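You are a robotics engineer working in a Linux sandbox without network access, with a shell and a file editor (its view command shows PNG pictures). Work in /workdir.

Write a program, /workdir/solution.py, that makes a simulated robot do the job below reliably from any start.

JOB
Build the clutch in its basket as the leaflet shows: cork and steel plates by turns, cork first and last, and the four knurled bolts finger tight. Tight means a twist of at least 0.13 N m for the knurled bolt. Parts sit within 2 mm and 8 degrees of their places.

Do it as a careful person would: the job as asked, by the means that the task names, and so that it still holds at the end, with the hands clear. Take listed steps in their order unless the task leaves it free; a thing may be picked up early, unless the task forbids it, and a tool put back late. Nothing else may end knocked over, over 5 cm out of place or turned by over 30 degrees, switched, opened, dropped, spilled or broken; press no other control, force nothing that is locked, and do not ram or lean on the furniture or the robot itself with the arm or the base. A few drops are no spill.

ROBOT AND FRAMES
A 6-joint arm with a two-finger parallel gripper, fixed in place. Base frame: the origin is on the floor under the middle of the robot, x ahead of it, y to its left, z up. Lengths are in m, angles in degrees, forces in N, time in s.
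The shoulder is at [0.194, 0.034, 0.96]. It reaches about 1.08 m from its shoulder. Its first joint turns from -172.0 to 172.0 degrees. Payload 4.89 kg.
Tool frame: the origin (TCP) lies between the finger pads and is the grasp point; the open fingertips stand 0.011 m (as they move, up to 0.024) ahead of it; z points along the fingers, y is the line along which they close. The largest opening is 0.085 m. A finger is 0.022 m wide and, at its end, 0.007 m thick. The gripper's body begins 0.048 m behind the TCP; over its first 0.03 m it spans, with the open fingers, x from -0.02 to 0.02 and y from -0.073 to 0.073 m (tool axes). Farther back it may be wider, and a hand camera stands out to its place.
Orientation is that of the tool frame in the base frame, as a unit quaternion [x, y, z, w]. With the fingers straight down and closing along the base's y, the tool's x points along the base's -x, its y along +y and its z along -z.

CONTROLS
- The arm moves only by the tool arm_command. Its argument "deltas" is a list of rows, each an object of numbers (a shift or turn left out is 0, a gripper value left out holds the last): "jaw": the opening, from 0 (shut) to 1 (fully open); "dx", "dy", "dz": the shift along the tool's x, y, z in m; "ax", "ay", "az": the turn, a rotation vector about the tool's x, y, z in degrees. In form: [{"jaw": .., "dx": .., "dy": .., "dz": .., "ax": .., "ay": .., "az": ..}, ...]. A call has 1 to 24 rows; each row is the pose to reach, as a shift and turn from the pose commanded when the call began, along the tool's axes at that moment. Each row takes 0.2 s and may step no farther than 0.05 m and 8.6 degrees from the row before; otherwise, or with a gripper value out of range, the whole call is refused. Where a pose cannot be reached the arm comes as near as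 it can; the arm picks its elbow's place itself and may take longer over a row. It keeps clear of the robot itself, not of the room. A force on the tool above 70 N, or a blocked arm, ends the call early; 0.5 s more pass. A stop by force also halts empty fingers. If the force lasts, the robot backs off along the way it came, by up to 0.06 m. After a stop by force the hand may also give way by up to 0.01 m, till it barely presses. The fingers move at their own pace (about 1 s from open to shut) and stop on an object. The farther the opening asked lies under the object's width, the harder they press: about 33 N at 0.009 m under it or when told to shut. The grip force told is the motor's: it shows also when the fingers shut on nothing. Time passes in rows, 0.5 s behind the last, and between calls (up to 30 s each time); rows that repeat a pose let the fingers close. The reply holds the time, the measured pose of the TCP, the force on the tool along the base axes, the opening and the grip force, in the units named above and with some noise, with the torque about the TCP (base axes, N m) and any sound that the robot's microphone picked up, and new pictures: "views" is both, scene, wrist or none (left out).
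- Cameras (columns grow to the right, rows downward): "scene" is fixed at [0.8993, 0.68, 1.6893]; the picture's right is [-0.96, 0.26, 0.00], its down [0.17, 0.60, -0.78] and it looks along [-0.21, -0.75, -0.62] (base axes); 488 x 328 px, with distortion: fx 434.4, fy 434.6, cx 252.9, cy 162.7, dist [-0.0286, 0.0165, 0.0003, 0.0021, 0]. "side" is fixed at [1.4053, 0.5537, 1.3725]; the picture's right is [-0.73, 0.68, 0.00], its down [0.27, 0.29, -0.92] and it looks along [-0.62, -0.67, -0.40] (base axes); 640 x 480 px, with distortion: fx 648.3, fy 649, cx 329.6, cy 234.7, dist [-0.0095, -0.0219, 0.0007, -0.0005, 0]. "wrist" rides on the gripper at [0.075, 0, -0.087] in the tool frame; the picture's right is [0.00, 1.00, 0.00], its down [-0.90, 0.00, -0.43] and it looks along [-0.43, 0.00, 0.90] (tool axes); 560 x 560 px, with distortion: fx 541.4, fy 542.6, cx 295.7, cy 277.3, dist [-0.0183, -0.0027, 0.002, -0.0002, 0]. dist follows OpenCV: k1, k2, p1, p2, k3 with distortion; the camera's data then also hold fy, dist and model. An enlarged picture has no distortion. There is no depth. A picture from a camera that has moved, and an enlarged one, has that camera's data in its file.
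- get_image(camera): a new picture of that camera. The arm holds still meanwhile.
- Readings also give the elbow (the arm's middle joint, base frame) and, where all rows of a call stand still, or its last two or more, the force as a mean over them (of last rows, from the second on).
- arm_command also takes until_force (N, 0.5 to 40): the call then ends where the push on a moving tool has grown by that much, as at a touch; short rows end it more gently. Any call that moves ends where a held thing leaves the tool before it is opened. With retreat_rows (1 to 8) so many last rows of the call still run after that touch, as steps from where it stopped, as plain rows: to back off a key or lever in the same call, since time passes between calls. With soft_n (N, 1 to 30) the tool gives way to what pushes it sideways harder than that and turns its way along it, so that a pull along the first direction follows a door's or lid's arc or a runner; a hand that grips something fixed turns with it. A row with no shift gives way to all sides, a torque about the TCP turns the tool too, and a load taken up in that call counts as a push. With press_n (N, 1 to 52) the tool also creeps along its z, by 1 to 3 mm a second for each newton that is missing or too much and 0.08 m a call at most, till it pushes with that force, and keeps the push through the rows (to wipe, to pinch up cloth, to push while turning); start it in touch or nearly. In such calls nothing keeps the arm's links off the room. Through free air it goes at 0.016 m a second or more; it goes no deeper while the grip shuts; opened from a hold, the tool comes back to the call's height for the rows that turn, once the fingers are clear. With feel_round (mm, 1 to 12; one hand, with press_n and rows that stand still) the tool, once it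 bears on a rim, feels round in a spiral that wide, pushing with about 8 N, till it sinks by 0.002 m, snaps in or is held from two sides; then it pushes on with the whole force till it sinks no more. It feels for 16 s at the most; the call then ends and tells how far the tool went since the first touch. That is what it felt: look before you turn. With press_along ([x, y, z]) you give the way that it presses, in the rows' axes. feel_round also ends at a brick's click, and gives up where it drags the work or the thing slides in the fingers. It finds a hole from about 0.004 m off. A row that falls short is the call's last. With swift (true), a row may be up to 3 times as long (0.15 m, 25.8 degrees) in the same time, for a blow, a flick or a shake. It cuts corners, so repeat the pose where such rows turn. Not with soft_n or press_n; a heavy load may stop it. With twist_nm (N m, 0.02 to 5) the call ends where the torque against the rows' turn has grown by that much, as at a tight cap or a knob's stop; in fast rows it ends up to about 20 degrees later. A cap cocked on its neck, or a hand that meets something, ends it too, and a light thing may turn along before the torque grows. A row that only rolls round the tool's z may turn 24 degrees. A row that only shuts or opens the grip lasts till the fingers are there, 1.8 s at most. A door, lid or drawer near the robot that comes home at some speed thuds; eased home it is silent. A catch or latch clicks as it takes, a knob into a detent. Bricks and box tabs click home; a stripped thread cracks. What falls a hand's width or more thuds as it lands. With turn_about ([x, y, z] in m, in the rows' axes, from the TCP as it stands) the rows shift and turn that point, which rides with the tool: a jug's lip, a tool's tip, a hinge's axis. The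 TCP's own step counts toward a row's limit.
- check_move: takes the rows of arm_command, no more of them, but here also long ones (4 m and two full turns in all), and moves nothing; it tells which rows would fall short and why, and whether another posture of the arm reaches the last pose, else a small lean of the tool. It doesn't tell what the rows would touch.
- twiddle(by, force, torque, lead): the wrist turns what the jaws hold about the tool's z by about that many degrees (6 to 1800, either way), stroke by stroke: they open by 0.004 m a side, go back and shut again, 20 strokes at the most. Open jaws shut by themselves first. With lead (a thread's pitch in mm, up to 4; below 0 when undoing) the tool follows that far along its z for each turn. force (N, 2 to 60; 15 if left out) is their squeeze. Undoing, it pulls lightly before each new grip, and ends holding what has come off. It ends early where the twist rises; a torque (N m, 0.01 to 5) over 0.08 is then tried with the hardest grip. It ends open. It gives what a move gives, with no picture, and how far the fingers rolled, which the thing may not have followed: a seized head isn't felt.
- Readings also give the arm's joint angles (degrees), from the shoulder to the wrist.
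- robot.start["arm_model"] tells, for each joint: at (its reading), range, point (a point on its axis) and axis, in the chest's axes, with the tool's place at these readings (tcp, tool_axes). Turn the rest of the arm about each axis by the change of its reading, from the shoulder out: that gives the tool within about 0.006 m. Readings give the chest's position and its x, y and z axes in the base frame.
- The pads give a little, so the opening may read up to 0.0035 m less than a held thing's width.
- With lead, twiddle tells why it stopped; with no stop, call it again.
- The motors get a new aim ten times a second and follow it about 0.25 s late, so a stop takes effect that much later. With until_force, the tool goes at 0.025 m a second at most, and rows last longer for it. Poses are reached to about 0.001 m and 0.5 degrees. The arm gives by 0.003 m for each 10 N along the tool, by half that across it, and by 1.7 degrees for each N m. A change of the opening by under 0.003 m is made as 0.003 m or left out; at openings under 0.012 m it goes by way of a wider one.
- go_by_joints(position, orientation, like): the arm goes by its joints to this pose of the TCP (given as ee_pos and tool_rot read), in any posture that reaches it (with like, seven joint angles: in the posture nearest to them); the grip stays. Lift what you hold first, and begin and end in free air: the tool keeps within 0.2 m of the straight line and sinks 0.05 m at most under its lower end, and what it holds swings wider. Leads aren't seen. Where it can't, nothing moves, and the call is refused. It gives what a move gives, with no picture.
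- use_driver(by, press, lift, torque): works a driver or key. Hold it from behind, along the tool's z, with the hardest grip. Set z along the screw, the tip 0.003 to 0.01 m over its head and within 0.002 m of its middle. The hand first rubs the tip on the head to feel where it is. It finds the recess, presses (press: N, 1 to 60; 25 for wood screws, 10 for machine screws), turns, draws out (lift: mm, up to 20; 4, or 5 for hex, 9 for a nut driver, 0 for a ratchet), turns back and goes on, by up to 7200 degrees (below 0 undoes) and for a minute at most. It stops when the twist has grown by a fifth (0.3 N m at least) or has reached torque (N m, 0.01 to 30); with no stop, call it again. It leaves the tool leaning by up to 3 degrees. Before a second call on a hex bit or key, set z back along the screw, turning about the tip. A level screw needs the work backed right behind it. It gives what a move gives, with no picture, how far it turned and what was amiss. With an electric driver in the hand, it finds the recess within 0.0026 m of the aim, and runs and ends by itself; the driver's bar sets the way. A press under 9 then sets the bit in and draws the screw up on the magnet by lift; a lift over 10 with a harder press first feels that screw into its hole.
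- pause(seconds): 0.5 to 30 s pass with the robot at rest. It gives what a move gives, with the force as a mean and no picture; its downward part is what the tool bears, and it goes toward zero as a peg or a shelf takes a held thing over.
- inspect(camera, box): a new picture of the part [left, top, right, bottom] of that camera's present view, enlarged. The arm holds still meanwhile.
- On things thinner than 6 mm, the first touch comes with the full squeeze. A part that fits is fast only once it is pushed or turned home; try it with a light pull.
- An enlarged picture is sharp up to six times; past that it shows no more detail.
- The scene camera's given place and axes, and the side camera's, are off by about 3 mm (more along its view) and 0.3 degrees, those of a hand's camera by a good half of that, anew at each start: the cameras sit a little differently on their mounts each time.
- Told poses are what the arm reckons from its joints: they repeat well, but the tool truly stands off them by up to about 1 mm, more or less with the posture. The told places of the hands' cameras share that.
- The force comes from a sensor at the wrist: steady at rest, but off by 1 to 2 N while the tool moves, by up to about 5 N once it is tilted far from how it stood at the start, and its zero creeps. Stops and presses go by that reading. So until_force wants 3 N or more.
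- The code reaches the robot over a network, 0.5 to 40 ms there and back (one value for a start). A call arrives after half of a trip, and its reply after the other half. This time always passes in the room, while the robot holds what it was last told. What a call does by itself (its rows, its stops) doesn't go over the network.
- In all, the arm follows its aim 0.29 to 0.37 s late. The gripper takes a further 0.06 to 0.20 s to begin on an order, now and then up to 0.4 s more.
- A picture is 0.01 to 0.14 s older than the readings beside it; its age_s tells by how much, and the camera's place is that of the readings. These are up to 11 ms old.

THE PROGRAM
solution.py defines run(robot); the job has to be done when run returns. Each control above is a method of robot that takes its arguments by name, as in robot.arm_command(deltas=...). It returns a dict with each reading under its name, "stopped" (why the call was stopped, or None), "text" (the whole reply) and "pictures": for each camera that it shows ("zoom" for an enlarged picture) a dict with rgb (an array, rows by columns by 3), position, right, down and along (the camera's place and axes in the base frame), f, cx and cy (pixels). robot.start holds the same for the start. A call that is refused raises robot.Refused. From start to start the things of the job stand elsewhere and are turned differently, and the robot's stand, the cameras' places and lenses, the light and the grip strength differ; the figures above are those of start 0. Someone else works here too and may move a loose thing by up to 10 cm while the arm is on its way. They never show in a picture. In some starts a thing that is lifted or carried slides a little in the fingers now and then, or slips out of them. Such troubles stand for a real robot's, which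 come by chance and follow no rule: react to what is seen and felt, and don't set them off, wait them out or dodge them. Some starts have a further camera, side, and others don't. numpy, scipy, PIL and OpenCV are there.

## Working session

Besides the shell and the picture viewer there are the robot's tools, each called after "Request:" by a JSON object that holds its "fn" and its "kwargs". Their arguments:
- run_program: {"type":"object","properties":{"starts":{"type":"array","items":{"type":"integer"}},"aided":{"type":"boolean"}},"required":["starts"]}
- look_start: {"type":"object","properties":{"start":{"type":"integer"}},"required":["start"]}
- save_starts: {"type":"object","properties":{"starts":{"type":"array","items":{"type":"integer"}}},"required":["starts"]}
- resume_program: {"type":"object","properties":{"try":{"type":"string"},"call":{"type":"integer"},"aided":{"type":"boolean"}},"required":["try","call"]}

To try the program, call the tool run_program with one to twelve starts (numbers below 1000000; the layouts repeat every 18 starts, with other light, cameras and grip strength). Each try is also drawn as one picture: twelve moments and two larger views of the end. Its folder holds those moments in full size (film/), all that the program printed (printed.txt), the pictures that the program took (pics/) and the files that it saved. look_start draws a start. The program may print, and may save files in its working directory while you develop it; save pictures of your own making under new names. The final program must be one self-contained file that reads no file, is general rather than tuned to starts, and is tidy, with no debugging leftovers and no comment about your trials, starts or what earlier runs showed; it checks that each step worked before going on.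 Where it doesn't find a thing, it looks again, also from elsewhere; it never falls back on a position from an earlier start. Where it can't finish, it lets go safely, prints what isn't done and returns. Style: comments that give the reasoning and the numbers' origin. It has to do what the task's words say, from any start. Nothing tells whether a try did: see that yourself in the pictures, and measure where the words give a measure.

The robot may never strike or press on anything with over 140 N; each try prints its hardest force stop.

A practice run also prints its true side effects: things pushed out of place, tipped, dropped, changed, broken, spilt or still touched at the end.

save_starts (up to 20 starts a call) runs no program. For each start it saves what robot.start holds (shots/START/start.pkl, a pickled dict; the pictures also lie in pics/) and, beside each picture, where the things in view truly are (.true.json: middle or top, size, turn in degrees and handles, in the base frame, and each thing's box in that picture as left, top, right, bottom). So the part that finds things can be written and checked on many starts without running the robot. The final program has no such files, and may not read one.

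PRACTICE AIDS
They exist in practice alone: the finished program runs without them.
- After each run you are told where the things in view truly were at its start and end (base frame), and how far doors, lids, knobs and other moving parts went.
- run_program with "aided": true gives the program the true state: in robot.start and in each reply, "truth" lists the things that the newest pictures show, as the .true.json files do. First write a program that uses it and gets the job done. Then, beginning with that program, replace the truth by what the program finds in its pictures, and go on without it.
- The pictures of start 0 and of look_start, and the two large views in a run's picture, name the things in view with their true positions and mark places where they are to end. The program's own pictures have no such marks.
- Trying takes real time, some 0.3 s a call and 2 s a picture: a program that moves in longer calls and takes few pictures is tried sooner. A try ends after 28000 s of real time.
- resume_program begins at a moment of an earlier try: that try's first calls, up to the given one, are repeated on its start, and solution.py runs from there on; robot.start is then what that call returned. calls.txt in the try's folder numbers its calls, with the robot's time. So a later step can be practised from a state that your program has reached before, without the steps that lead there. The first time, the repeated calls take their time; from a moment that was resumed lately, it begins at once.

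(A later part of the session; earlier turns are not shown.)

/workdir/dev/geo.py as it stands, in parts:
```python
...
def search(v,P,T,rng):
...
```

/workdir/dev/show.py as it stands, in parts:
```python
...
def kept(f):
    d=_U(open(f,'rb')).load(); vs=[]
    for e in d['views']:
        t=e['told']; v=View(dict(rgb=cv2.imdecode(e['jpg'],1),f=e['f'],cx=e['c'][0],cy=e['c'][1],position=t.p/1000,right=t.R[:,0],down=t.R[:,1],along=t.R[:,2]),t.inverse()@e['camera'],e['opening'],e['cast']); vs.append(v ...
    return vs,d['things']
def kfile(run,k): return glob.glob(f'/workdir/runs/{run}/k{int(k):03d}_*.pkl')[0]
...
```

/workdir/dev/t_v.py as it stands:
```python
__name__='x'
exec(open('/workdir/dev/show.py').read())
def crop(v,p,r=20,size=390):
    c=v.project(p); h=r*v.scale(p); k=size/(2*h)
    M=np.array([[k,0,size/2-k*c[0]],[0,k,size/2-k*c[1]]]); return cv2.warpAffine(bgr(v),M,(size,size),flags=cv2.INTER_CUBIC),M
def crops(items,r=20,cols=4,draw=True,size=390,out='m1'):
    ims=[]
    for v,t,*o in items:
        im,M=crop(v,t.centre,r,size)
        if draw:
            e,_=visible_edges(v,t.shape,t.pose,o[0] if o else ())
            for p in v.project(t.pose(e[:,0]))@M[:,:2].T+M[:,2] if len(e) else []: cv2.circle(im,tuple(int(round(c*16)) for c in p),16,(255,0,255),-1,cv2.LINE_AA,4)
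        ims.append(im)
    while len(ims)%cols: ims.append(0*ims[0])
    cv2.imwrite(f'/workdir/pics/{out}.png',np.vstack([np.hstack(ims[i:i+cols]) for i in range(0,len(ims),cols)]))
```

```bash
cd /workdir && grep -vE "beside|^\[ *[0-9]+ +[0-9]+\]    (spring|bolt|steel|thrust|pressure|hub|cork)" runs/044_start36/log.txt | cut -c1-170 | grep -A42 "== step 7"
```

```text
[ 197   515] == step 7 steel plate k36 clock 303
[ 201   523]   study steel plate 0.95 [ 485.  -656.   757.5] [ 0.3 -0.2 -0.3] tilt 0.3
[ 201   523]    grasp cost 4.7 of 256
[ 203   528]   hover 0.82 [0.   0.03 0.08] lean 0 spread 4.5
[ 206   535]   gripped 14.4 of 14.1 short 0.0 [0.2, 0.5, 0.2] 26.9
[ 209   548]   load 0.75 moved [ 0.04 -0.08 -0.16] [-0.1 -0.  -0.1]
[ 209   548]   aim [-0.14  0.52 45.  ] [ 0.2  0.  -0.1]
[ 211   553]   load 0.72 moved [ 0.01  0.09 -0.14] [0.1 0.1 0. ]
[ 211   553]   aim [-0.19 -0.29 23.59] [ 0.2  0.2 -0.1]
[ 213   558]   end 18.4 drop 18.4 False [0.2, 0.0, -0.6]
[ 219   573]   seat 0.77 [0.88 0.8  4.84] [ 0.1 -0.8  2.2]
[ 219   574] MISHAP the steel plate isn't in its seat k 41 
[ 223   579]   seat 0.79 [0.95 0.76 4.87] [ 0.  -0.2  2.4]
[ 248   625] survey 12 furniture 6 missing {'steel plate': 1}
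[ 252   664]   fallen steel plate 0.82 [ 0.8  0.5 58.3] tilt 1
[ 256   689]   study steel plate 0.86 [ 595.7 -527.   797.6] [-0.   0.2 -0.3] tilt 0.5
[ 256   689]    grasp cost 93 of 256
[ 256   690]    grasp cost 93 of 256
[ 256   690]    grasp cost 93 of 256
[ 256   691]    grasp cost 93 of 256
[ 256   691]    grasp cost 93 of 256
[ 256   691]    grasp cost 93 of 256
[ 256   691]    grasp cost 93 of 240
[ 256   692]    grasp cost 93 of 240
[ 256   692]    grasp cost 93 of 240
[ 256   692]    grasp cost 93 of 240
[ 256   692]    grasp cost 93 of 240
[ 256   692] MISHAP no way to take the steel plate k 45 
[ 260   700]   seat 0.84 [0.92 0.8  4.94] [-0.3 -0.3  0.3]
[ 285   748] survey 12 furniture 6 missing {'steel plate': 1}
[ 289   798]   fallen steel plate 0.85 [ 1.   0.6 57.7] tilt 0
[ 293   823]   study steel plate 0.87 [ 595.7 -527.   797.7] [ 0.  -0.   0.1] tilt 0.6
[ 293   823]    grasp cost 96 of 256
[ 293   824]    grasp cost 96 of 256
[ 293   824]    grasp cost 96 of 256
[ 293   825]    grasp cost 96 of 256
[ 293   825]    grasp cost 96 of 256
[ 293   825]    grasp cost 96 of 256
[ 293   825]    grasp cost 96 of 240
[ 293   826]    grasp cost 96 of 240
[ 293   826]    grasp cost 96 of 240
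[ 293   826]    grasp cost 96 of 240
[ 293   826]    grasp cost 96 of 240
```

```bash
cd /workdir && grep -vE "beside|^\[ *[0-9]+ +[0-9]+\]    (spring|bolt|steel|thrust w|pressure|hub|cork)" runs/044_start37/log.txt | cut -c1-150 | awk '/MISHAP/{c++} c>=1 && c<=7' | grep -vE "load|aim|end " | head -90
```

```text
[ 165   460] MISHAP a move ended early (stopped in row 13: the held thing left the tool; the commanded pose is now the measured one) k 28 
[ 169   466]   seat 0 [ 0.02 -0.34 -1.42] [-0.5  0.4 -0.8]
[ 194   520]    thrust button [ 503. -501.  740.] 0.65 [ 502. -505.  749.] 0.35
[ 194   520] survey 12 furniture 6 missing {'steel plate': 1}
[ 198   560]   fallen steel plate 0.62 [-0.  63.9 42.6] tilt 54
[ 202   587]   fallen thrust button 0.46 [-21.9  -5.9  52.7] tilt 9
[ 206   598]   study steel plate 0.71 [ 482.3 -643.3  781.8] [ 0.1  0.3 -0.4] tilt 53.7
[ 206   598]    grasp cost 36.0 of 256
[ 208   602]   hover 0.8 [ 0.12  0.03 -0.05] lean 54 spread 4.5
[ 212   615]   gripped 14.4 of 14.1 short 0.0 [1.1, 1.3, -1.1] 31.8
[ 225   647]   seat 0.95 [0.01 0.33 0.07] [ 0.1 -0.  -0.4]
[ 225   647] == step 6 cork plate k37 clock 385
[ 229   652]   study thrust button 0.14 [ 547.  -610.4  791.9] [-0.7 -2.9 -2. ] tilt 8.0
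[ 229   652] MISHAP the thrust button isn't where it was k 38 
[ 233   658]   seat 0 [ 0.21 -0.3  -5.36] [ 0.5 -0.1 -0.3]
[ 258   705]    thrust button [ 502. -502.  740.] 0.63 [ 502. -504.  749.] 0.36
[ 258   705] survey 12 furniture 6 missing {}
[ 262   726]   fallen thrust button 0.45 [-3.  -1.8 58.7] tilt 41
[ 266   735]   study thrust button 0.4 [ 531.4 -600.   799.7] [ 0.5 -0.5  0.9] tilt 40.8
[ 266   738]    grasp cost 33.8 of 6095
[ 268   744]   hover 0.07 [ 0.41  1.67 -0.  ] lean 19 spread 4.5
[ 268   744] MISHAP the thrust button has been moved k 43 
[ 272   751]   seat 0 [ 0.08 -0.31 -5.31] [ 0.4 -0.3 -0.3]
[ 297   811]    thrust button [ 503. -501.  740.] 0.61 [ 502. -504.  747.] 0.39
[ 297   811] survey 12 furniture 6 missing {}
[ 301   836]   fallen thrust button 0.45 [-2.9 -1.9 58.8] tilt 40
[ 305   845]   study thrust button 0.42 [ 531.2 -600.   799.7] [ 0.6 -0.6  0.9] tilt 40.1
[ 305   847]    grasp cost 30.7 of 6255
[ 307   854]   hover 0.11 [ 0.72  1.5  -0.  ] lean 19 spread 4.5
[ 307   854] MISHAP the thrust button has been moved k 48 
[ 311   861]   seat 0 [ 0.07 -0.26 -5.4 ] [ 0.3 -0.1 -0.2]
[ 336   910]    thrust button [ 502. -502.  740.] 0.56 [ 502. -503.  748.] 0.36
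[ 336   910] survey 12 furniture 6 missing {}
[ 340   934]   fallen thrust button 0.45 [-2.9 -2.  59.3] tilt 41
[ 344   943]   study thrust button 0.39 [ 531.2 -599.8  799.9] [ 0.5 -0.5  0.7] tilt 42.2
[ 344   945]    grasp cost 32.7 of 6054
[ 346   950]   hover 0.13 [1.05 0.11 0.01] lean 20 spread 2
[ 346   950] MISHAP the thrust button has been moved k 53 
[ 350   957]   seat 0 [ 0.08 -0.28 -5.39] [ 0.5 -0.1 -0.2]
[ 375  1007]    thrust button [ 505. -502.  740.] 0.66 [ 502. -504.  746.] 0.3
[ 375  1007] survey 12 furniture 6 missing {}
[ 379  1032]   fallen thrust button 0.46 [22.3  6.2 46.3] tilt 13
[ 383  1041]   study thrust button 0.35 [ 508.5 -584.9  789.4] [1.4 2.3 3.2] tilt 12.0
[ 383  1058]    grasp cost 102 of 10920
[ 383  1071]    grasp cost 102 of 10920
[ 383  1083]    grasp cost 102 of 10920
[ 383  1090]    grasp cost 102 of 10920
[ 383  1102]    grasp cost 102 of 10920
[ 383  1114]    grasp cost 102 of 10920
[ 383  1127]    grasp cost 102 of 10920
[ 383  1130]    grasp cost 102 of 1800
[ 383  1132]    grasp cost 102 of 1800
[ 383  1134]    grasp cost 102 of 1800
[ 383  1135]    grasp cost 102 of 1800
[ 383  1137]    grasp cost 102 of 1800
[ 383  1139]    grasp cost 102 of 1800
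[ 383  1141]    grasp cost 102 of 1800
[ 383  1141] MISHAP no way to take the thrust button k 57 
[ 387  1171]   seat 0 [ 0.2  -0.29 -5.39] [ 0.5 -0.  -0.2]
[ 412  1217]    thrust button [ 505. -502.  740.] 0.63 [ 503. -504.  748.] 0.37
[ 412  1217] survey 12 furniture 6 missing {}
[ 416  1240]   fallen thrust button 0.46 [-3.2 -1.7 59.4] tilt 40
[ 420  1249]   study thrust button 0.41 [ 531.2 -600.   800. ] [ 0.5 -0.4  0.6] tilt 40.8
[ 420  1251]    grasp cost 36.0 of 6100
[ 422  1257]   hover 0.07 [ 0.48  1.91 -0.  ] lean 19 spread 4.5
[ 422  1257] MISHAP the thrust button has been moved k 62 
[ 426  1263]   seat 0 [ 0.08 -0.28 -5.41] [ 0.3 -0.1 -0.2]
[ 451  1309]    thrust button [ 503. -501.  740.] 0.72 [ 502. -503.  747.] 0.42
[ 451  1309] survey 12 furniture 6 missing {}
[ 455  1327]   study cork plate 0.77 [ 554.1 -385.   757.7] [0.2 0.2 0.1] tilt 0.1
[ 455  1327]    grasp cost 13.4 of 112
[ 457  1331]   hover 0.81 [0.12 0.03 0.04] lean 0 spread 2
[ 460  1337]   gripped 18.2 of 18.5 short 0.0 [0.3, -0.1, 0.7] 31.6
[ 473  1369]   seat 0.9 [ 0.41 -0.08 -0.87] [ 0.2 -0.  -0.3]
[ 473  1370] == step 7 steel plate k69 clock 825
[ 477  1375]   study steel plate 0.94 [ 415.2 -722.2  757.6] [ 0.3  0.2 -0.7] tilt 0.2
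[ 477  1376]    grasp cost 5.0 of 256
[ 479  1380]   hover 0.82 [-0.29  0.04  0.05] lean 0 spread 4.5
[ 482  1386]   gripped 14.4 of 14.1 short 0.0 [-0.5, -0.7, -0.2] 31.8
[ 495  1420]   seat 0.95 [-0.62 -0.07  0.08] [ 0.2 -0.   0. ]
[ 495  1420] == step 8 cork plate k74 clock 856
[ 499  1426]   study cork plate 0.74 [ 656.1 -486.9  757.6] [0.1 0.3 0. ] tilt 0.2
[ 499  1426]    grasp cost 1.4 of 112
[ 501  1430]   hover 0.7 [-0.37  0.1   0.07] lean 0 spread 4.5
[ 504  1437]   gripped 18.2 of 18.5 short 0.0 [-0.4, 0.0, 0.7] 31.6
[ 517  1470]   seat 0.92 [ 0.01 -0.37 -0.84] [0.3 0.  0.1]
[ 517  1470] == step 9 pressure plate k79 clock 887
[ 521  1476]   study pressure plate 0.74 [ 309.8 -777.4  763.7] [0.4 0.3 0.3] tilt 10.4
[ 521  1476]    grasp cost 1.6 of 28
[ 523  1480]   hover 0.79 [-0.24 -0.07 -0.06] lean 10 spread 4.5
```

```bash
cd /workdir && python3 dev/show.py 044_start36 39 40 41 45
```

```text
(no output)
```

View /workdir/pics/m1.png

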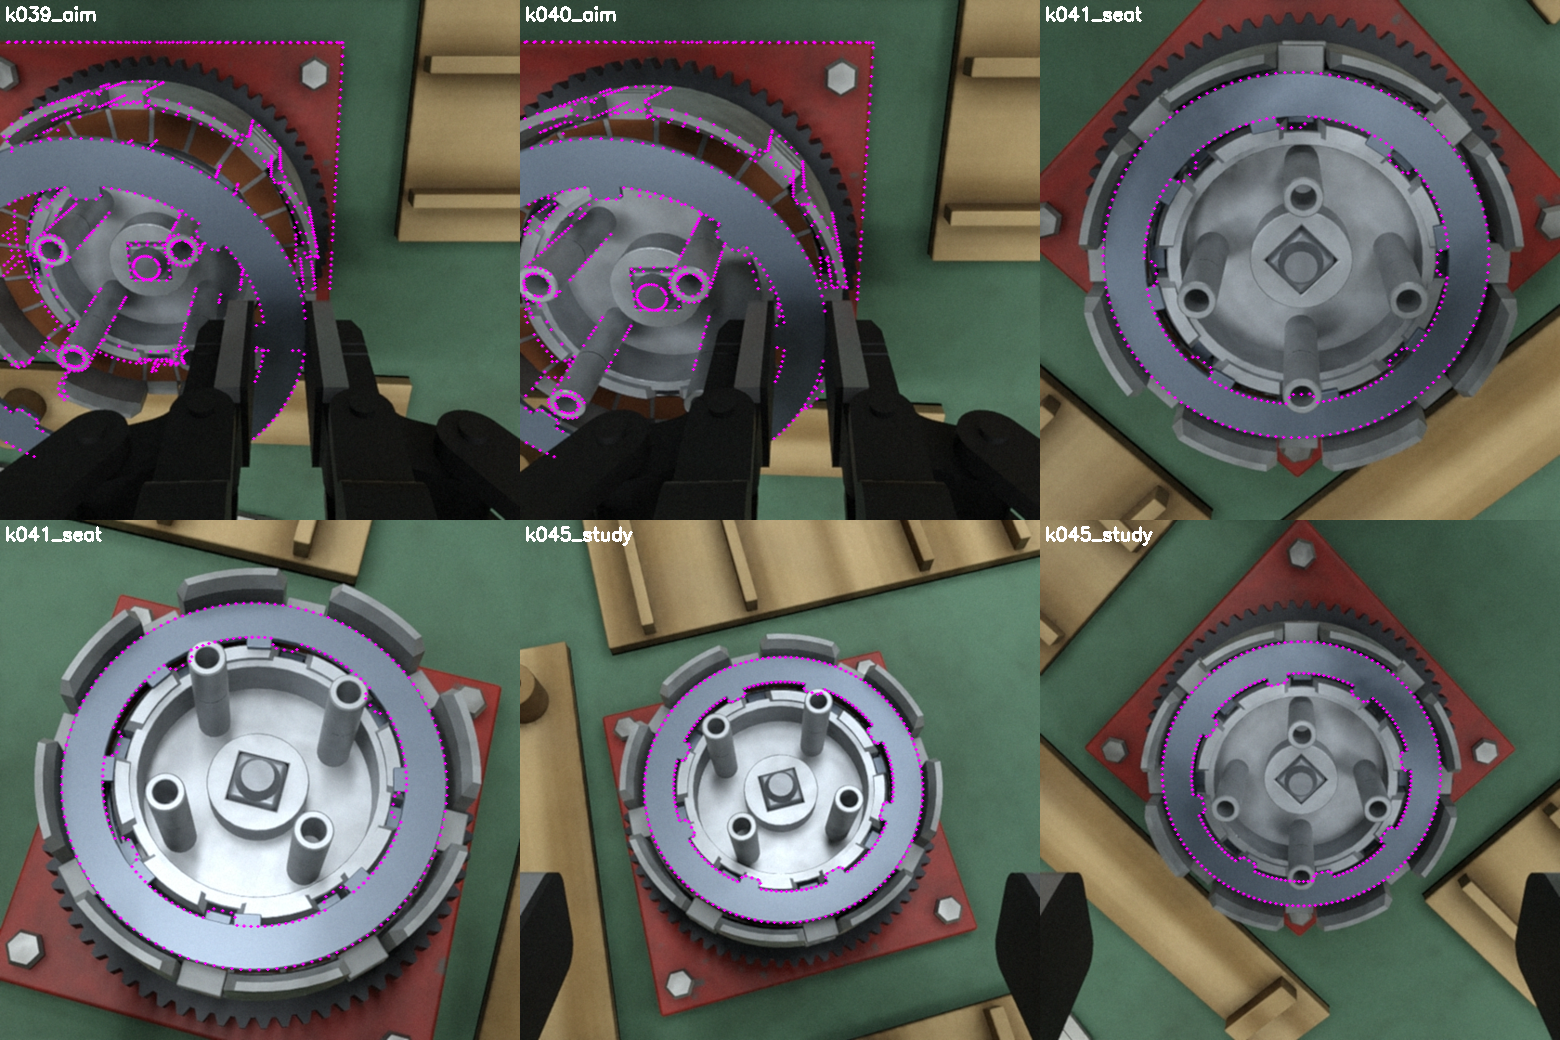

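```bash
cd /workdir && F='beside|^\[ *[0-9]+ +[0-9]+\]    (spring|bolt|steel|thrust|pressure|hub|cork)'; grep -vE "$F" runs/044_start39/log.txt | cut -c1-150 | grep -B4 -A7 "MISHAP"; echo ------; grep -vE "$F" runs/044_start42/log.txt | cut -c1-150 | grep -B6 -A9 "MISHAP"; echo -----;  grep -vE "$F" runs/044_start37/log.txt | cut -c1-150 | grep -B4 -A7 "MISHAP the bolt"; echo ----; grep -vE "$F" runs/044_start43/log.txt | cut -c1-150 | grep -B4 -A7 "MISHAP"; grep -h "== step 1 " -B3 runs/044_start41/log.txt | cut -c1-150
```

```text
[ 263   706] == step 10 thrust button k51 clock 409
[ 267   714]   study thrust button 0.6 [ 412.2 -843.9  750.1] [-1.4  1.7  2.3] tilt 6.7
[ 267   715]    grasp cost 5.3 of 10780
[ 269   721]   hover 0.0 [-0.63 -0.42  0.  ] lean 7 spread 4.5
[ 269   721] MISHAP the thrust button has been moved k 53 
[ 273   728]   seat 0.04 [0.34 0.83 0.8 ] [0.  0.5 0. ]
[ 298   783] survey 12 furniture 6 missing {}
[ 302   805]   study thrust button 0.63 [ 499.  -848.8  748. ] [-2.6 -0.3 -0.4] tilt 90.5
[ 302   809]    grasp cost 93 of 4473
[ 302   810]    grasp cost 52.9 of 4473
[ 305   821]   hover 0.52 [-0.43  0.13  0.01] lean 46 spread 4.5
[ 308   828]   gripped 16.8 of 17.0 short 0.0 [-1.3, 0.1, -0.3] 25.7
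--
[ 441  1228]   hover 0.82 [-0.19 -0.19 -0.01] lean 0 spread 4.5
[ 444  1234]   gripped 18.0 of 18.0 short 0.0 [-0.7, 0.7, 0.0] 25.8
[ 446  1241]   STOPPED arm_command stopped in row 13: the held thing left the tool; the commanded pose is now the measured one
[ 446  1241]   SHORT [-229.12975058 -266.63716588    0.59723504] [ -29.56721224   38.67011937   87.6319275   123.76033322   90.53253669 -113.81522336]
[ 446  1241] MISHAP a move ended early (stopped in row 13: the held thing left the tool; the commanded pose is now the measured one) k 85 
[ 450  1247]   seat 0.09 [-0.59 -0.6  -2.44] [ 0.1 -0.5 -0. ]
[ 475  1288] survey 12 furniture 6 missing {}
[ 481  1306]   study bolt 0.81 [ 270.3 -904.3  747.9] [ 0.2 -0.3 -1.4] tilt 90.2
[ 481  1307]    grasp cost 48.6 of 5213
[ 483  1310]   hover 0.63 [-0.1   0.02  0.02] lean 45 spread 4.5
[ 486  1316]   gripped 18.0 of 18.0 short 0.0 [0.2, 1.3, -0.6] 26.0
[ 489  1325]   load 0.74 moved [-0.12 -0.01 -0.09] [-0. -0.  0.]
------
[ 246   618]   study cork plate 0.79 [ 553.8 -311.5  758.3] [0.2 0.4 0.8] tilt 0.2
[ 246   618]    grasp cost 1.4 of 112
[ 249   625]   hover 0.71 [ 0.04 -0.41  0.05] lean 0 spread 4.5
[ 252   632]   gripped 18.4 of 18.5 short 0.0 [-0.5, -0.3, 0.1] 43.1
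[ 254   639]   STOPPED arm_command stopped in row 5: the held thing left the tool; the commanded pose is now the measured one
[ 254   639]   SHORT [ 21.8165758  170.79455851  12.69396521] [-63.35155965  37.12930366  82.96980756 119.88194048  89.86690984 -18.58913898] stopped 
[ 254   639] MISHAP a move ended early (stopped in row 5: the held thing left the tool; the commanded pose is now the measured one) k 46 
[ 258   645]   seat 0 [ 0.31  0.65 -5.17] [-0.8  0.7 -0.1]
[ 283   690] survey 12 furniture 6 missing {}
[ 287   701]   study cork plate 0.78 [ 551.  -270.2  757.8] [ 0.2 -0.   1.5] tilt 17.0
[ 287   701]    grasp cost 5.9 of 112
[ 289   705]   hover 0.77 [-0.36  0.05 -0.  ] lean 17 spread 4.5
[ 292   712]   gripped 18.4 of 18.5 short 0.0 [-0.9, -0.4, 1.7] 42.7
[ 295   723]   load 0.78 moved [-0.51  0.09  0.15] [-0.5 -0.8  0.8]
[ 295   724]   aim [ 0.22  0.42 41.47] [ 1.  -0.4 -0.6]
[ 297   728]   load 0.74 moved [-0.09  0.02  0.11] [-0.2 -0.2 -0. ]
--
[ 570  2284]   study bolt 0.84 [ 753.9 -478.3  748.7] [1.7 0.1 0.4] tilt 90.1
[ 570  2284]    grasp cost 47.9 of 5211
[ 573  2293]   hover 0.63 [0.3  0.23 0.  ] lean 45 spread 4.5
[ 576  2299]   gripped 17.7 of 18.0 short 0.0 [-3.0, -1.3, 3.9] 43.3
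[ 580  2310]   unmoved 0.27 best 0.28
[ 580  2310]   load 0.27 moved [0.01 0.   0.  ] [-0.  0.  0.]
[ 580  2310] MISHAP the bolt doesn't show in the hand k 104 
[ 583  2323]   set down bolt 90 1 [ 755. -492.  750.] short 1.8
[ 589  2332]   seat 0.14 [ 0.66  0.46 -4.69] [ 0.2  0.4 -0. ]
[ 614  2366] survey 12 furniture 6 missing {}
[ 618  2376]   study bolt 0.77 [  96.4 -821.2  748.5] [0.1 0.6 0.4] tilt 90.4
[ 618  2377]    grasp cost 70.1 of 5227
[ 620  2383]   hover 0.7 [ 0.5  -0.93  0.09] lean 47 spread 2
[ 623  2388]   gripped 17.7 of 18.0 short 0.0 [-1.6, -0.3, 4.3] 42.7
[ 626  2395]   load 0.7 moved [-0.06 -0.   -0.04] [0.  0.1 0. ]
[ 626  2396]   aim [-0.05  0.21 36.88] [0.3 0.  0.3]
-----
[ 751  2884]   study bolt 0.76 [ 199.  -934.2  748.1] [ 0.1  0.2 -0.2] tilt 89.6
[ 751  2885]    grasp cost 90 of 5215
[ 751  2886]    grasp cost 5.2 of 5215
[ 753  2892]   hover 0.22 [-0.26  0.38  0.  ] lean 9 spread 4.5
[ 753  2892] MISHAP the bolt has been moved k 123 
[ 757  2898]   seat 0.11 [-0.2   0.11 -3.5 ] [-0.1  0.  -0. ]
[ 782  2935] survey 12 furniture 6 missing {}
[ 786  2947]   study bolt 0.73 [ 199.  -934.2  748.5] [0.4 0.  0.1] tilt 89.5
[ 786  2948]    grasp cost 93 of 5217
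[ 786  2948]    grasp cost 5.4 of 5217
[ 788  2954]   hover 0.35 [ 0.34  0.33 -0.  ] lean 10 spread 4.5
[ 791  2960]   gripped 17.9 of 18.0 short 0.0 [0.1, -0.5, -0.1] 31.9
----
[ 347   892]   hover 0.9 [ 0.36 -0.27 -0.03] lean 0 spread 4.5
[ 350   899]   gripped 16.0 of 16.1 short 0.0 [-0.1, -0.1, 0.9] 26.9
[ 352   909]   STOPPED arm_command stopped in row 17: the held thing left the tool; the commanded pose is now the measured one
[ 352   909]   SHORT [ 3.71445258 13.21794158 -1.76574854] [-54.33173559  32.33749975  89.86170912 122.27320936  89.85917684 -65.94764827] stopped in 
[ 352   909] MISHAP a move ended early (stopped in row 17: the held thing left the tool; the commanded pose is now the measured one) k 71 
[ 356   915]   seat 0.25 [-1.12  0.77  4.42] [ 1.1  2.  -0. ]
[ 381   956] survey 12 furniture 6 missing {}
[ 385   970]   study spring 0.88 [728.5 -33.9 758.7] [-0.1 -0.1 -2. ] tilt 0.5
[ 385   972]    grasp cost 0.4 of 16656
[ 387   976]   hover 0.88 [0.36 0.34 0.01] lean 0 spread 4.5
[ 390   982]   gripped 16.4 of 16.1 short 0.0 [-0.5, 0.0, 0.4] 26.8
[ 393   991]   load 0.72 moved [ 0.06 -0.    0.04] [0. 0. 0.]
[  56   169]   aim [-0.09  0.37 29.99] [-0.1  0.4 -0.1]
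[  58   180]   end 3.0 drop 4 False [0.6, 0.2, 0.8]
[  64   189]   seat 0.95 [-0.51  0.27  0.19] [-0.3  0.  -0. ]
[  64   189] == step 1 hub k6 clock 112
```

```bash
cd /workdir && cat > /tmp/t2.py <<'EOF'
exec(open('/workdir/dev/t_v.py').read())
items=[]
for run,k in (('044_start42',104),('044_start37',123),('044_start37',122),('044_start37',127)):
    f=kfile(run,k); vs,ts=kept(f); print(f,len(vs),len(ts))
    items.append((vs[0],ts[0]))
crops(items,r=28,cols=4,out='m2'); crops(items,r=28,cols=4,draw=False,out='m3')
a=cv2.imread('/workdir/pics/m2.png'); b=cv2.imread('/workdir/pics/m3.png'); cv2.imwrite('/workdir/pics/m1.png',np.vstack([a,b]))
EOF
python3 /tmp/t2.py
```

```text
/workdir/runs/044_start42/k104_load.pkl 1 1
/workdir/runs/044_start37/k123_hover.pkl 1 1
/workdir/runs/044_start37/k122_study.pkl 2 1
/workdir/runs/044_start37/k127_hover.pkl 1 1
```

View /workdir/pics/m1.png

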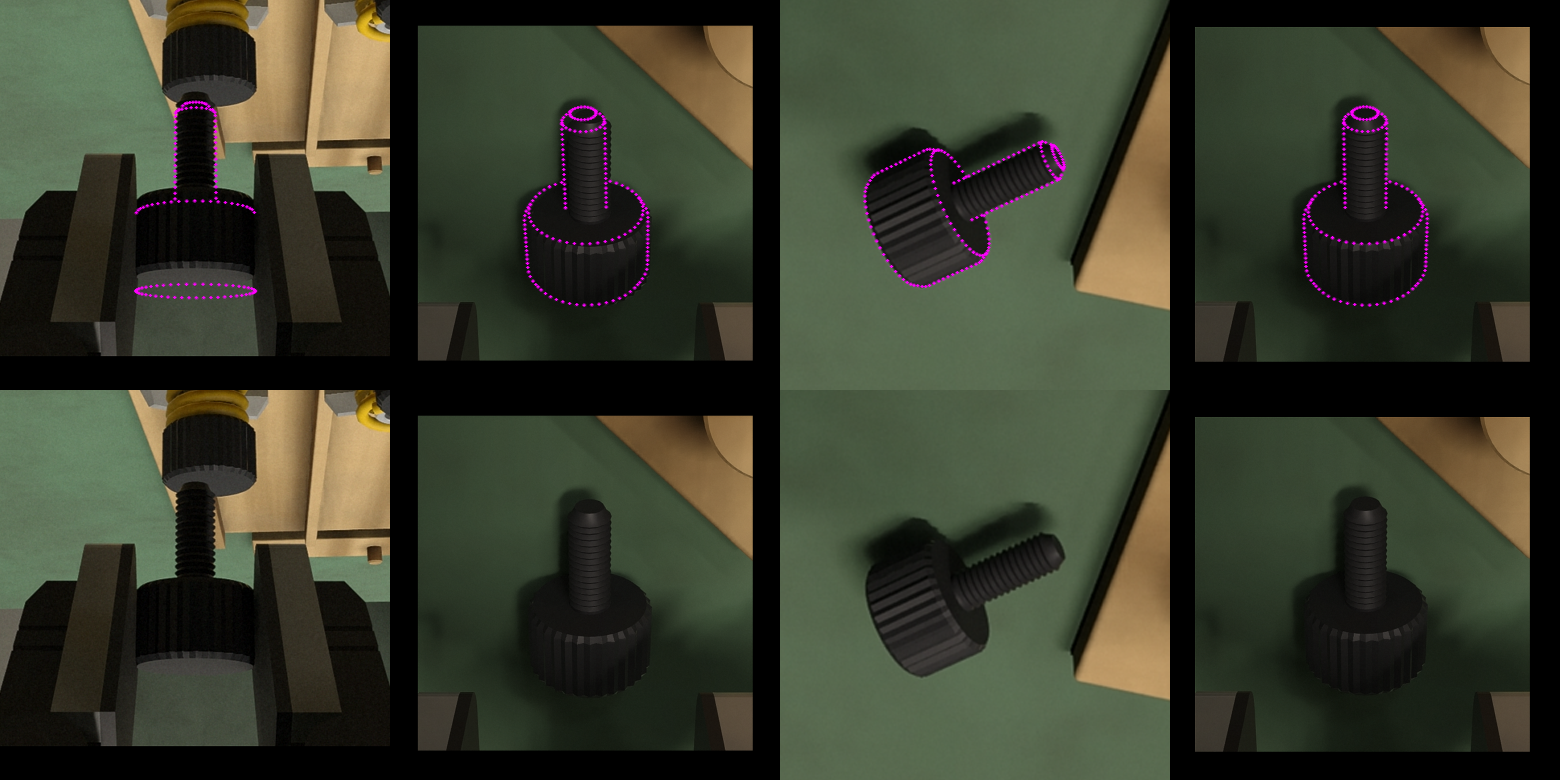

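```bash
cd /workdir && python3 - <<'EOF'
import glob,re,collections
low=[]
for f in sorted(glob.glob('runs/02[0-9]*/log.txt')+glob.glob('runs/03[01]*/log.txt')+glob.glob('runs/04*/log.txt')):
    L=open(f).read().splitlines(); part=''
    for i,l in enumerate(L):
        m=re.search(r'\]   study ([a-z ]+) ([\d.]+)',l)
        if m: part=m[1]
        m=re.search(r'hover ([\d.]+)',l)
        if m and float(m[1])<0.45: low.append((float(m[1]),part,f[5:-8],L[i+1][12:60] if i+1<len(L) else ''))
for x in sorted(low): print(x)
EOF
python3 - <<'EOF'
import glob,re,collections
# close-look likeness of true parts, and survey sureness
d=collections.defaultdict(list)
for f in sorted(glob.glob('/workdir/runs/02[4-9]*/log.txt')+glob.glob('/workdir/runs/04*/log.txt')):
    for l in open(f):
        m=re.search(r'\]   study ([a-z ]+) ([\d.]+)',l)
        if m: d[m[1]].append(float(m[2]))
for k,v in d.items(): print(k,len(v),sorted(v)[:14])
EOF
```

```text
(0.0, 'spring', '027_start5', ' MISHAP the spring has been moved k 76')
(0.0, 'spring', '028_start28', ' MISHAP the spring has been moved k 66')
(0.0, 'spring', '028_start34', ' MISHAP the spring has been moved k 66')
(0.0, 'spring', '028_start35', ' MISHAP the spring has been moved k 85')
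(0.0, 'thrust button', '031_start22', ' MISHAP the thrust button has been moved k 53')
(0.0, 'thrust button', '044_start39', ' MISHAP the thrust button has been moved k 53 ')
(0.01, 'cork plate', '041_start0', ' MISHAP the cork plate has been moved k 25')
(0.01, 'pressure plate', '031_start23', ' MISHAP the pressure plate has been moved k 59')
(0.03, 'pressure plate', '027_start6', ' MISHAP the pressure plate has been moved k 51')
(0.07, 'thrust button', '044_start37', ' MISHAP the thrust button has been moved k 43 ')
(0.07, 'thrust button', '044_start37', ' MISHAP the thrust button has been moved k 62 ')
(0.09, 'thrust button', '027_start10', ' MISHAP the thrust button has been moved k 62')
(0.11, 'thrust button', '044_start37', ' MISHAP the thrust button has been moved k 48 ')
(0.13, 'thrust button', '044_start37', ' MISHAP the thrust button has been moved k 53 ')
(0.22, 'bolt', '044_start37', ' MISHAP the bolt has been moved k 123 ')
(0.24, 'thrust button', '027_start1', ' MISHAP the thrust button has been moved k 69')
(0.29, 'thrust button', '027_start16', ' MISHAP the thrust button has been moved k 60')
(0.3, 'bolt', '028_start35', ' MISHAP the bolt has been moved k 113')
(0.3, 'bolt', '028_start35', ' MISHAP the bolt has been moved k 117')
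(0.31, 'bolt', '028_start35', ' MISHAP the bolt has been moved k 121')
(0.31, 'bolt', '028_start35', ' MISHAP the bolt has been moved k 125')
(0.32, 'bolt', '028_start35', ' MISHAP the bolt has been moved k 129')
(0.32, 'thrust button', '027_start16', '   gripped 16.9 of 16.5 short 0.0 [-0.3, 0.8, 0.')
(0.35, 'bolt', '044_start37', '   gripped 17.9 of 18.0 short 0.0 [0.1, -0.5, -0')
(0.38, 'thrust button', '027_start1', '   gripped 16.4 of 16.5 short 0.0 [0.6, 0.2, -0.')
(0.38, 'thrust button', '027_start16', '   gripped 16.4 of 16.5 short 0.0 [3.6, -1.0, -0')
(0.39, 'thrust button', '027_start1', '   gripped 16.8 of 16.5 short 0.0 [-0.4, 0.4, -0')
(0.4, 'thrust button', '027_start1', '   gripped 16.8 of 16.5 short 0.0 [-0.4, 0.8, 0.')
(0.42, 'thrust button', '027_start1', '   gripped 16.8 of 16.5 short 0.0 [-0.2, 0.7, -0')
(0.43, 'thrust button', '027_start1', '   gripped 16.8 of 16.5 short 0.0 [-1.2, 0.9, 0.')
(0.43, 'thrust button', '044_start42', '   gripped 16.8 of 17.0 short 0.0 [-0.5, -0.5, -')
(0.44, 'bolt', '028_start32', '   gripped 18.1 of 18.0 short 0.0 [-0.7, 1.8, -0')
thrust washer 85 [0.8, 0.81, 0.82, 0.88, 0.88, 0.9, 0.91, 0.91, 0.91, 0.91, 0.92, 0.92, 0.92, 0.93]
hub 39 [0.59, 0.7, 0.71, 0.72, 0.72, 0.72, 0.75, 0.75, 0.75, 0.75, 0.75, 0.75, 0.75, 0.76]
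cork plate 153 [0.64, 0.69, 0.69, 0.69, 0.71, 0.71, 0.72, 0.72, 0.72, 0.73, 0.73, 0.73, 0.73, 0.73]
steel plate 137 [0.71, 0.75, 0.76, 0.84, 0.84, 0.86, 0.87, 0.87, 0.87, 0.88, 0.88, 0.89, 0.89, 0.9]
pressure plate 36 [0.68, 0.74, 0.74, 0.76, 0.76, 0.76, 0.78, 0.79, 0.79, 0.8, 0.8, 0.8, 0.81, 0.81]
thrust button 57 [0.07, 0.14, 0.32, 0.35, 0.36, 0.37, 0.39, 0.39, 0.4, 0.4, 0.41, 0.41, 0.42, 0.43]
spring 83 [0.52, 0.6, 0.6, 0.61, 0.67, 0.68, 0.84, 0.85, 0.85, 0.86, 0.87, 0.87, 0.88, 0.88]
bolt 97 [0.67, 0.69, 0.7, 0.72, 0.72, 0.73, 0.74, 0.75, 0.75, 0.75, 0.75, 0.75, 0.75, 0.76]
```

```bash
cd /workdir && grep -h "study thrust button" runs/028*/log.txt runs/029*/log.txt runs/031*/log.txt runs/044*/log.txt | awk '{for(i=1;i<=NF;i++) if($i=="button") printf "%s ", $(i+1)}'; echo; for f in runs/028*/log.txt runs/044*/log.txt; do grep -m1 "\]    thrust button" $f | cut -c13-; done; grep -n "def carrying" -A3 src/a_geometry.py | head -5
```

```text
0.64 0.88 0.58 0.63 0.64 0.65 0.83 0.6 0.63 0.82 0.6 0.52 0.84 0.67 0.76 0.64 0.63 0.69 0.85 0.61 0.68 0.57 0.14 0.4 0.42 0.39 0.35 0.41 0.59 0.9 0.52 0.71 0.6 0.63 0.69 0.7 0.63 0.69 0.62 
    thrust button [ 501. -500.  740.] 0.86 [ 498. -503.  749.] 0.32
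    thrust button [ 631. -520.  739.] 0.82 [ 632. -523.  748.] 0.69
    thrust button [ 331. -491.  739.] 1.0 [ 329. -492.  756.] 0.6
    thrust button [ 467. -840.  739.] 1.0 [ 469. -843.  748.] 0.65
    thrust button [ 341. -562.  739.] 1.0 [ 341. -563.  757.] 0.53
    thrust button [ 564. -525.  740.] 0.99 [ 562. -524.  758.] 0.49
    thrust button [ 739. -546.  740.] 1.0 [ 737. -544.  758.] 0.62
    thrust button [ 318. -390.  740.] 1.0 [ 316. -390.  757.] 0.41
    thrust button [ 349. -644.  740.] 1.0 [ 349. -646.  758.] 0.5
    thrust button [ 502. -502.  740.] 0.52 [ 502. -503.  747.] 0.39
    thrust button [ 629. -525.  740.] 0.8 [ 631. -523.  749.] 0.76
    thrust button [ 413. -847.  740.] 1.0 [ 414. -846.  748.] 0.57
    thrust button [862. 255. 740.] 1.0 [866. 256. 752.] 0.53
    thrust button [ 328. -489.  740.] 1.0 [ 329. -491.  756.] 0.55
    thrust button [ 645. -671.  740.] 1.0 [ 642. -667.  750.] 0.63
    thrust button [ 332. -400.  740.] 1.0 [ 330. -398.  750.] 0.53
237:    def carrying(self, things, shown):
238-        """This shape with upright things on it, as one. Only those of the `shown` shapes add
239-        their edges; the others sit too loosely to be measured by."""
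240-        whole = copy.copy(self)
```

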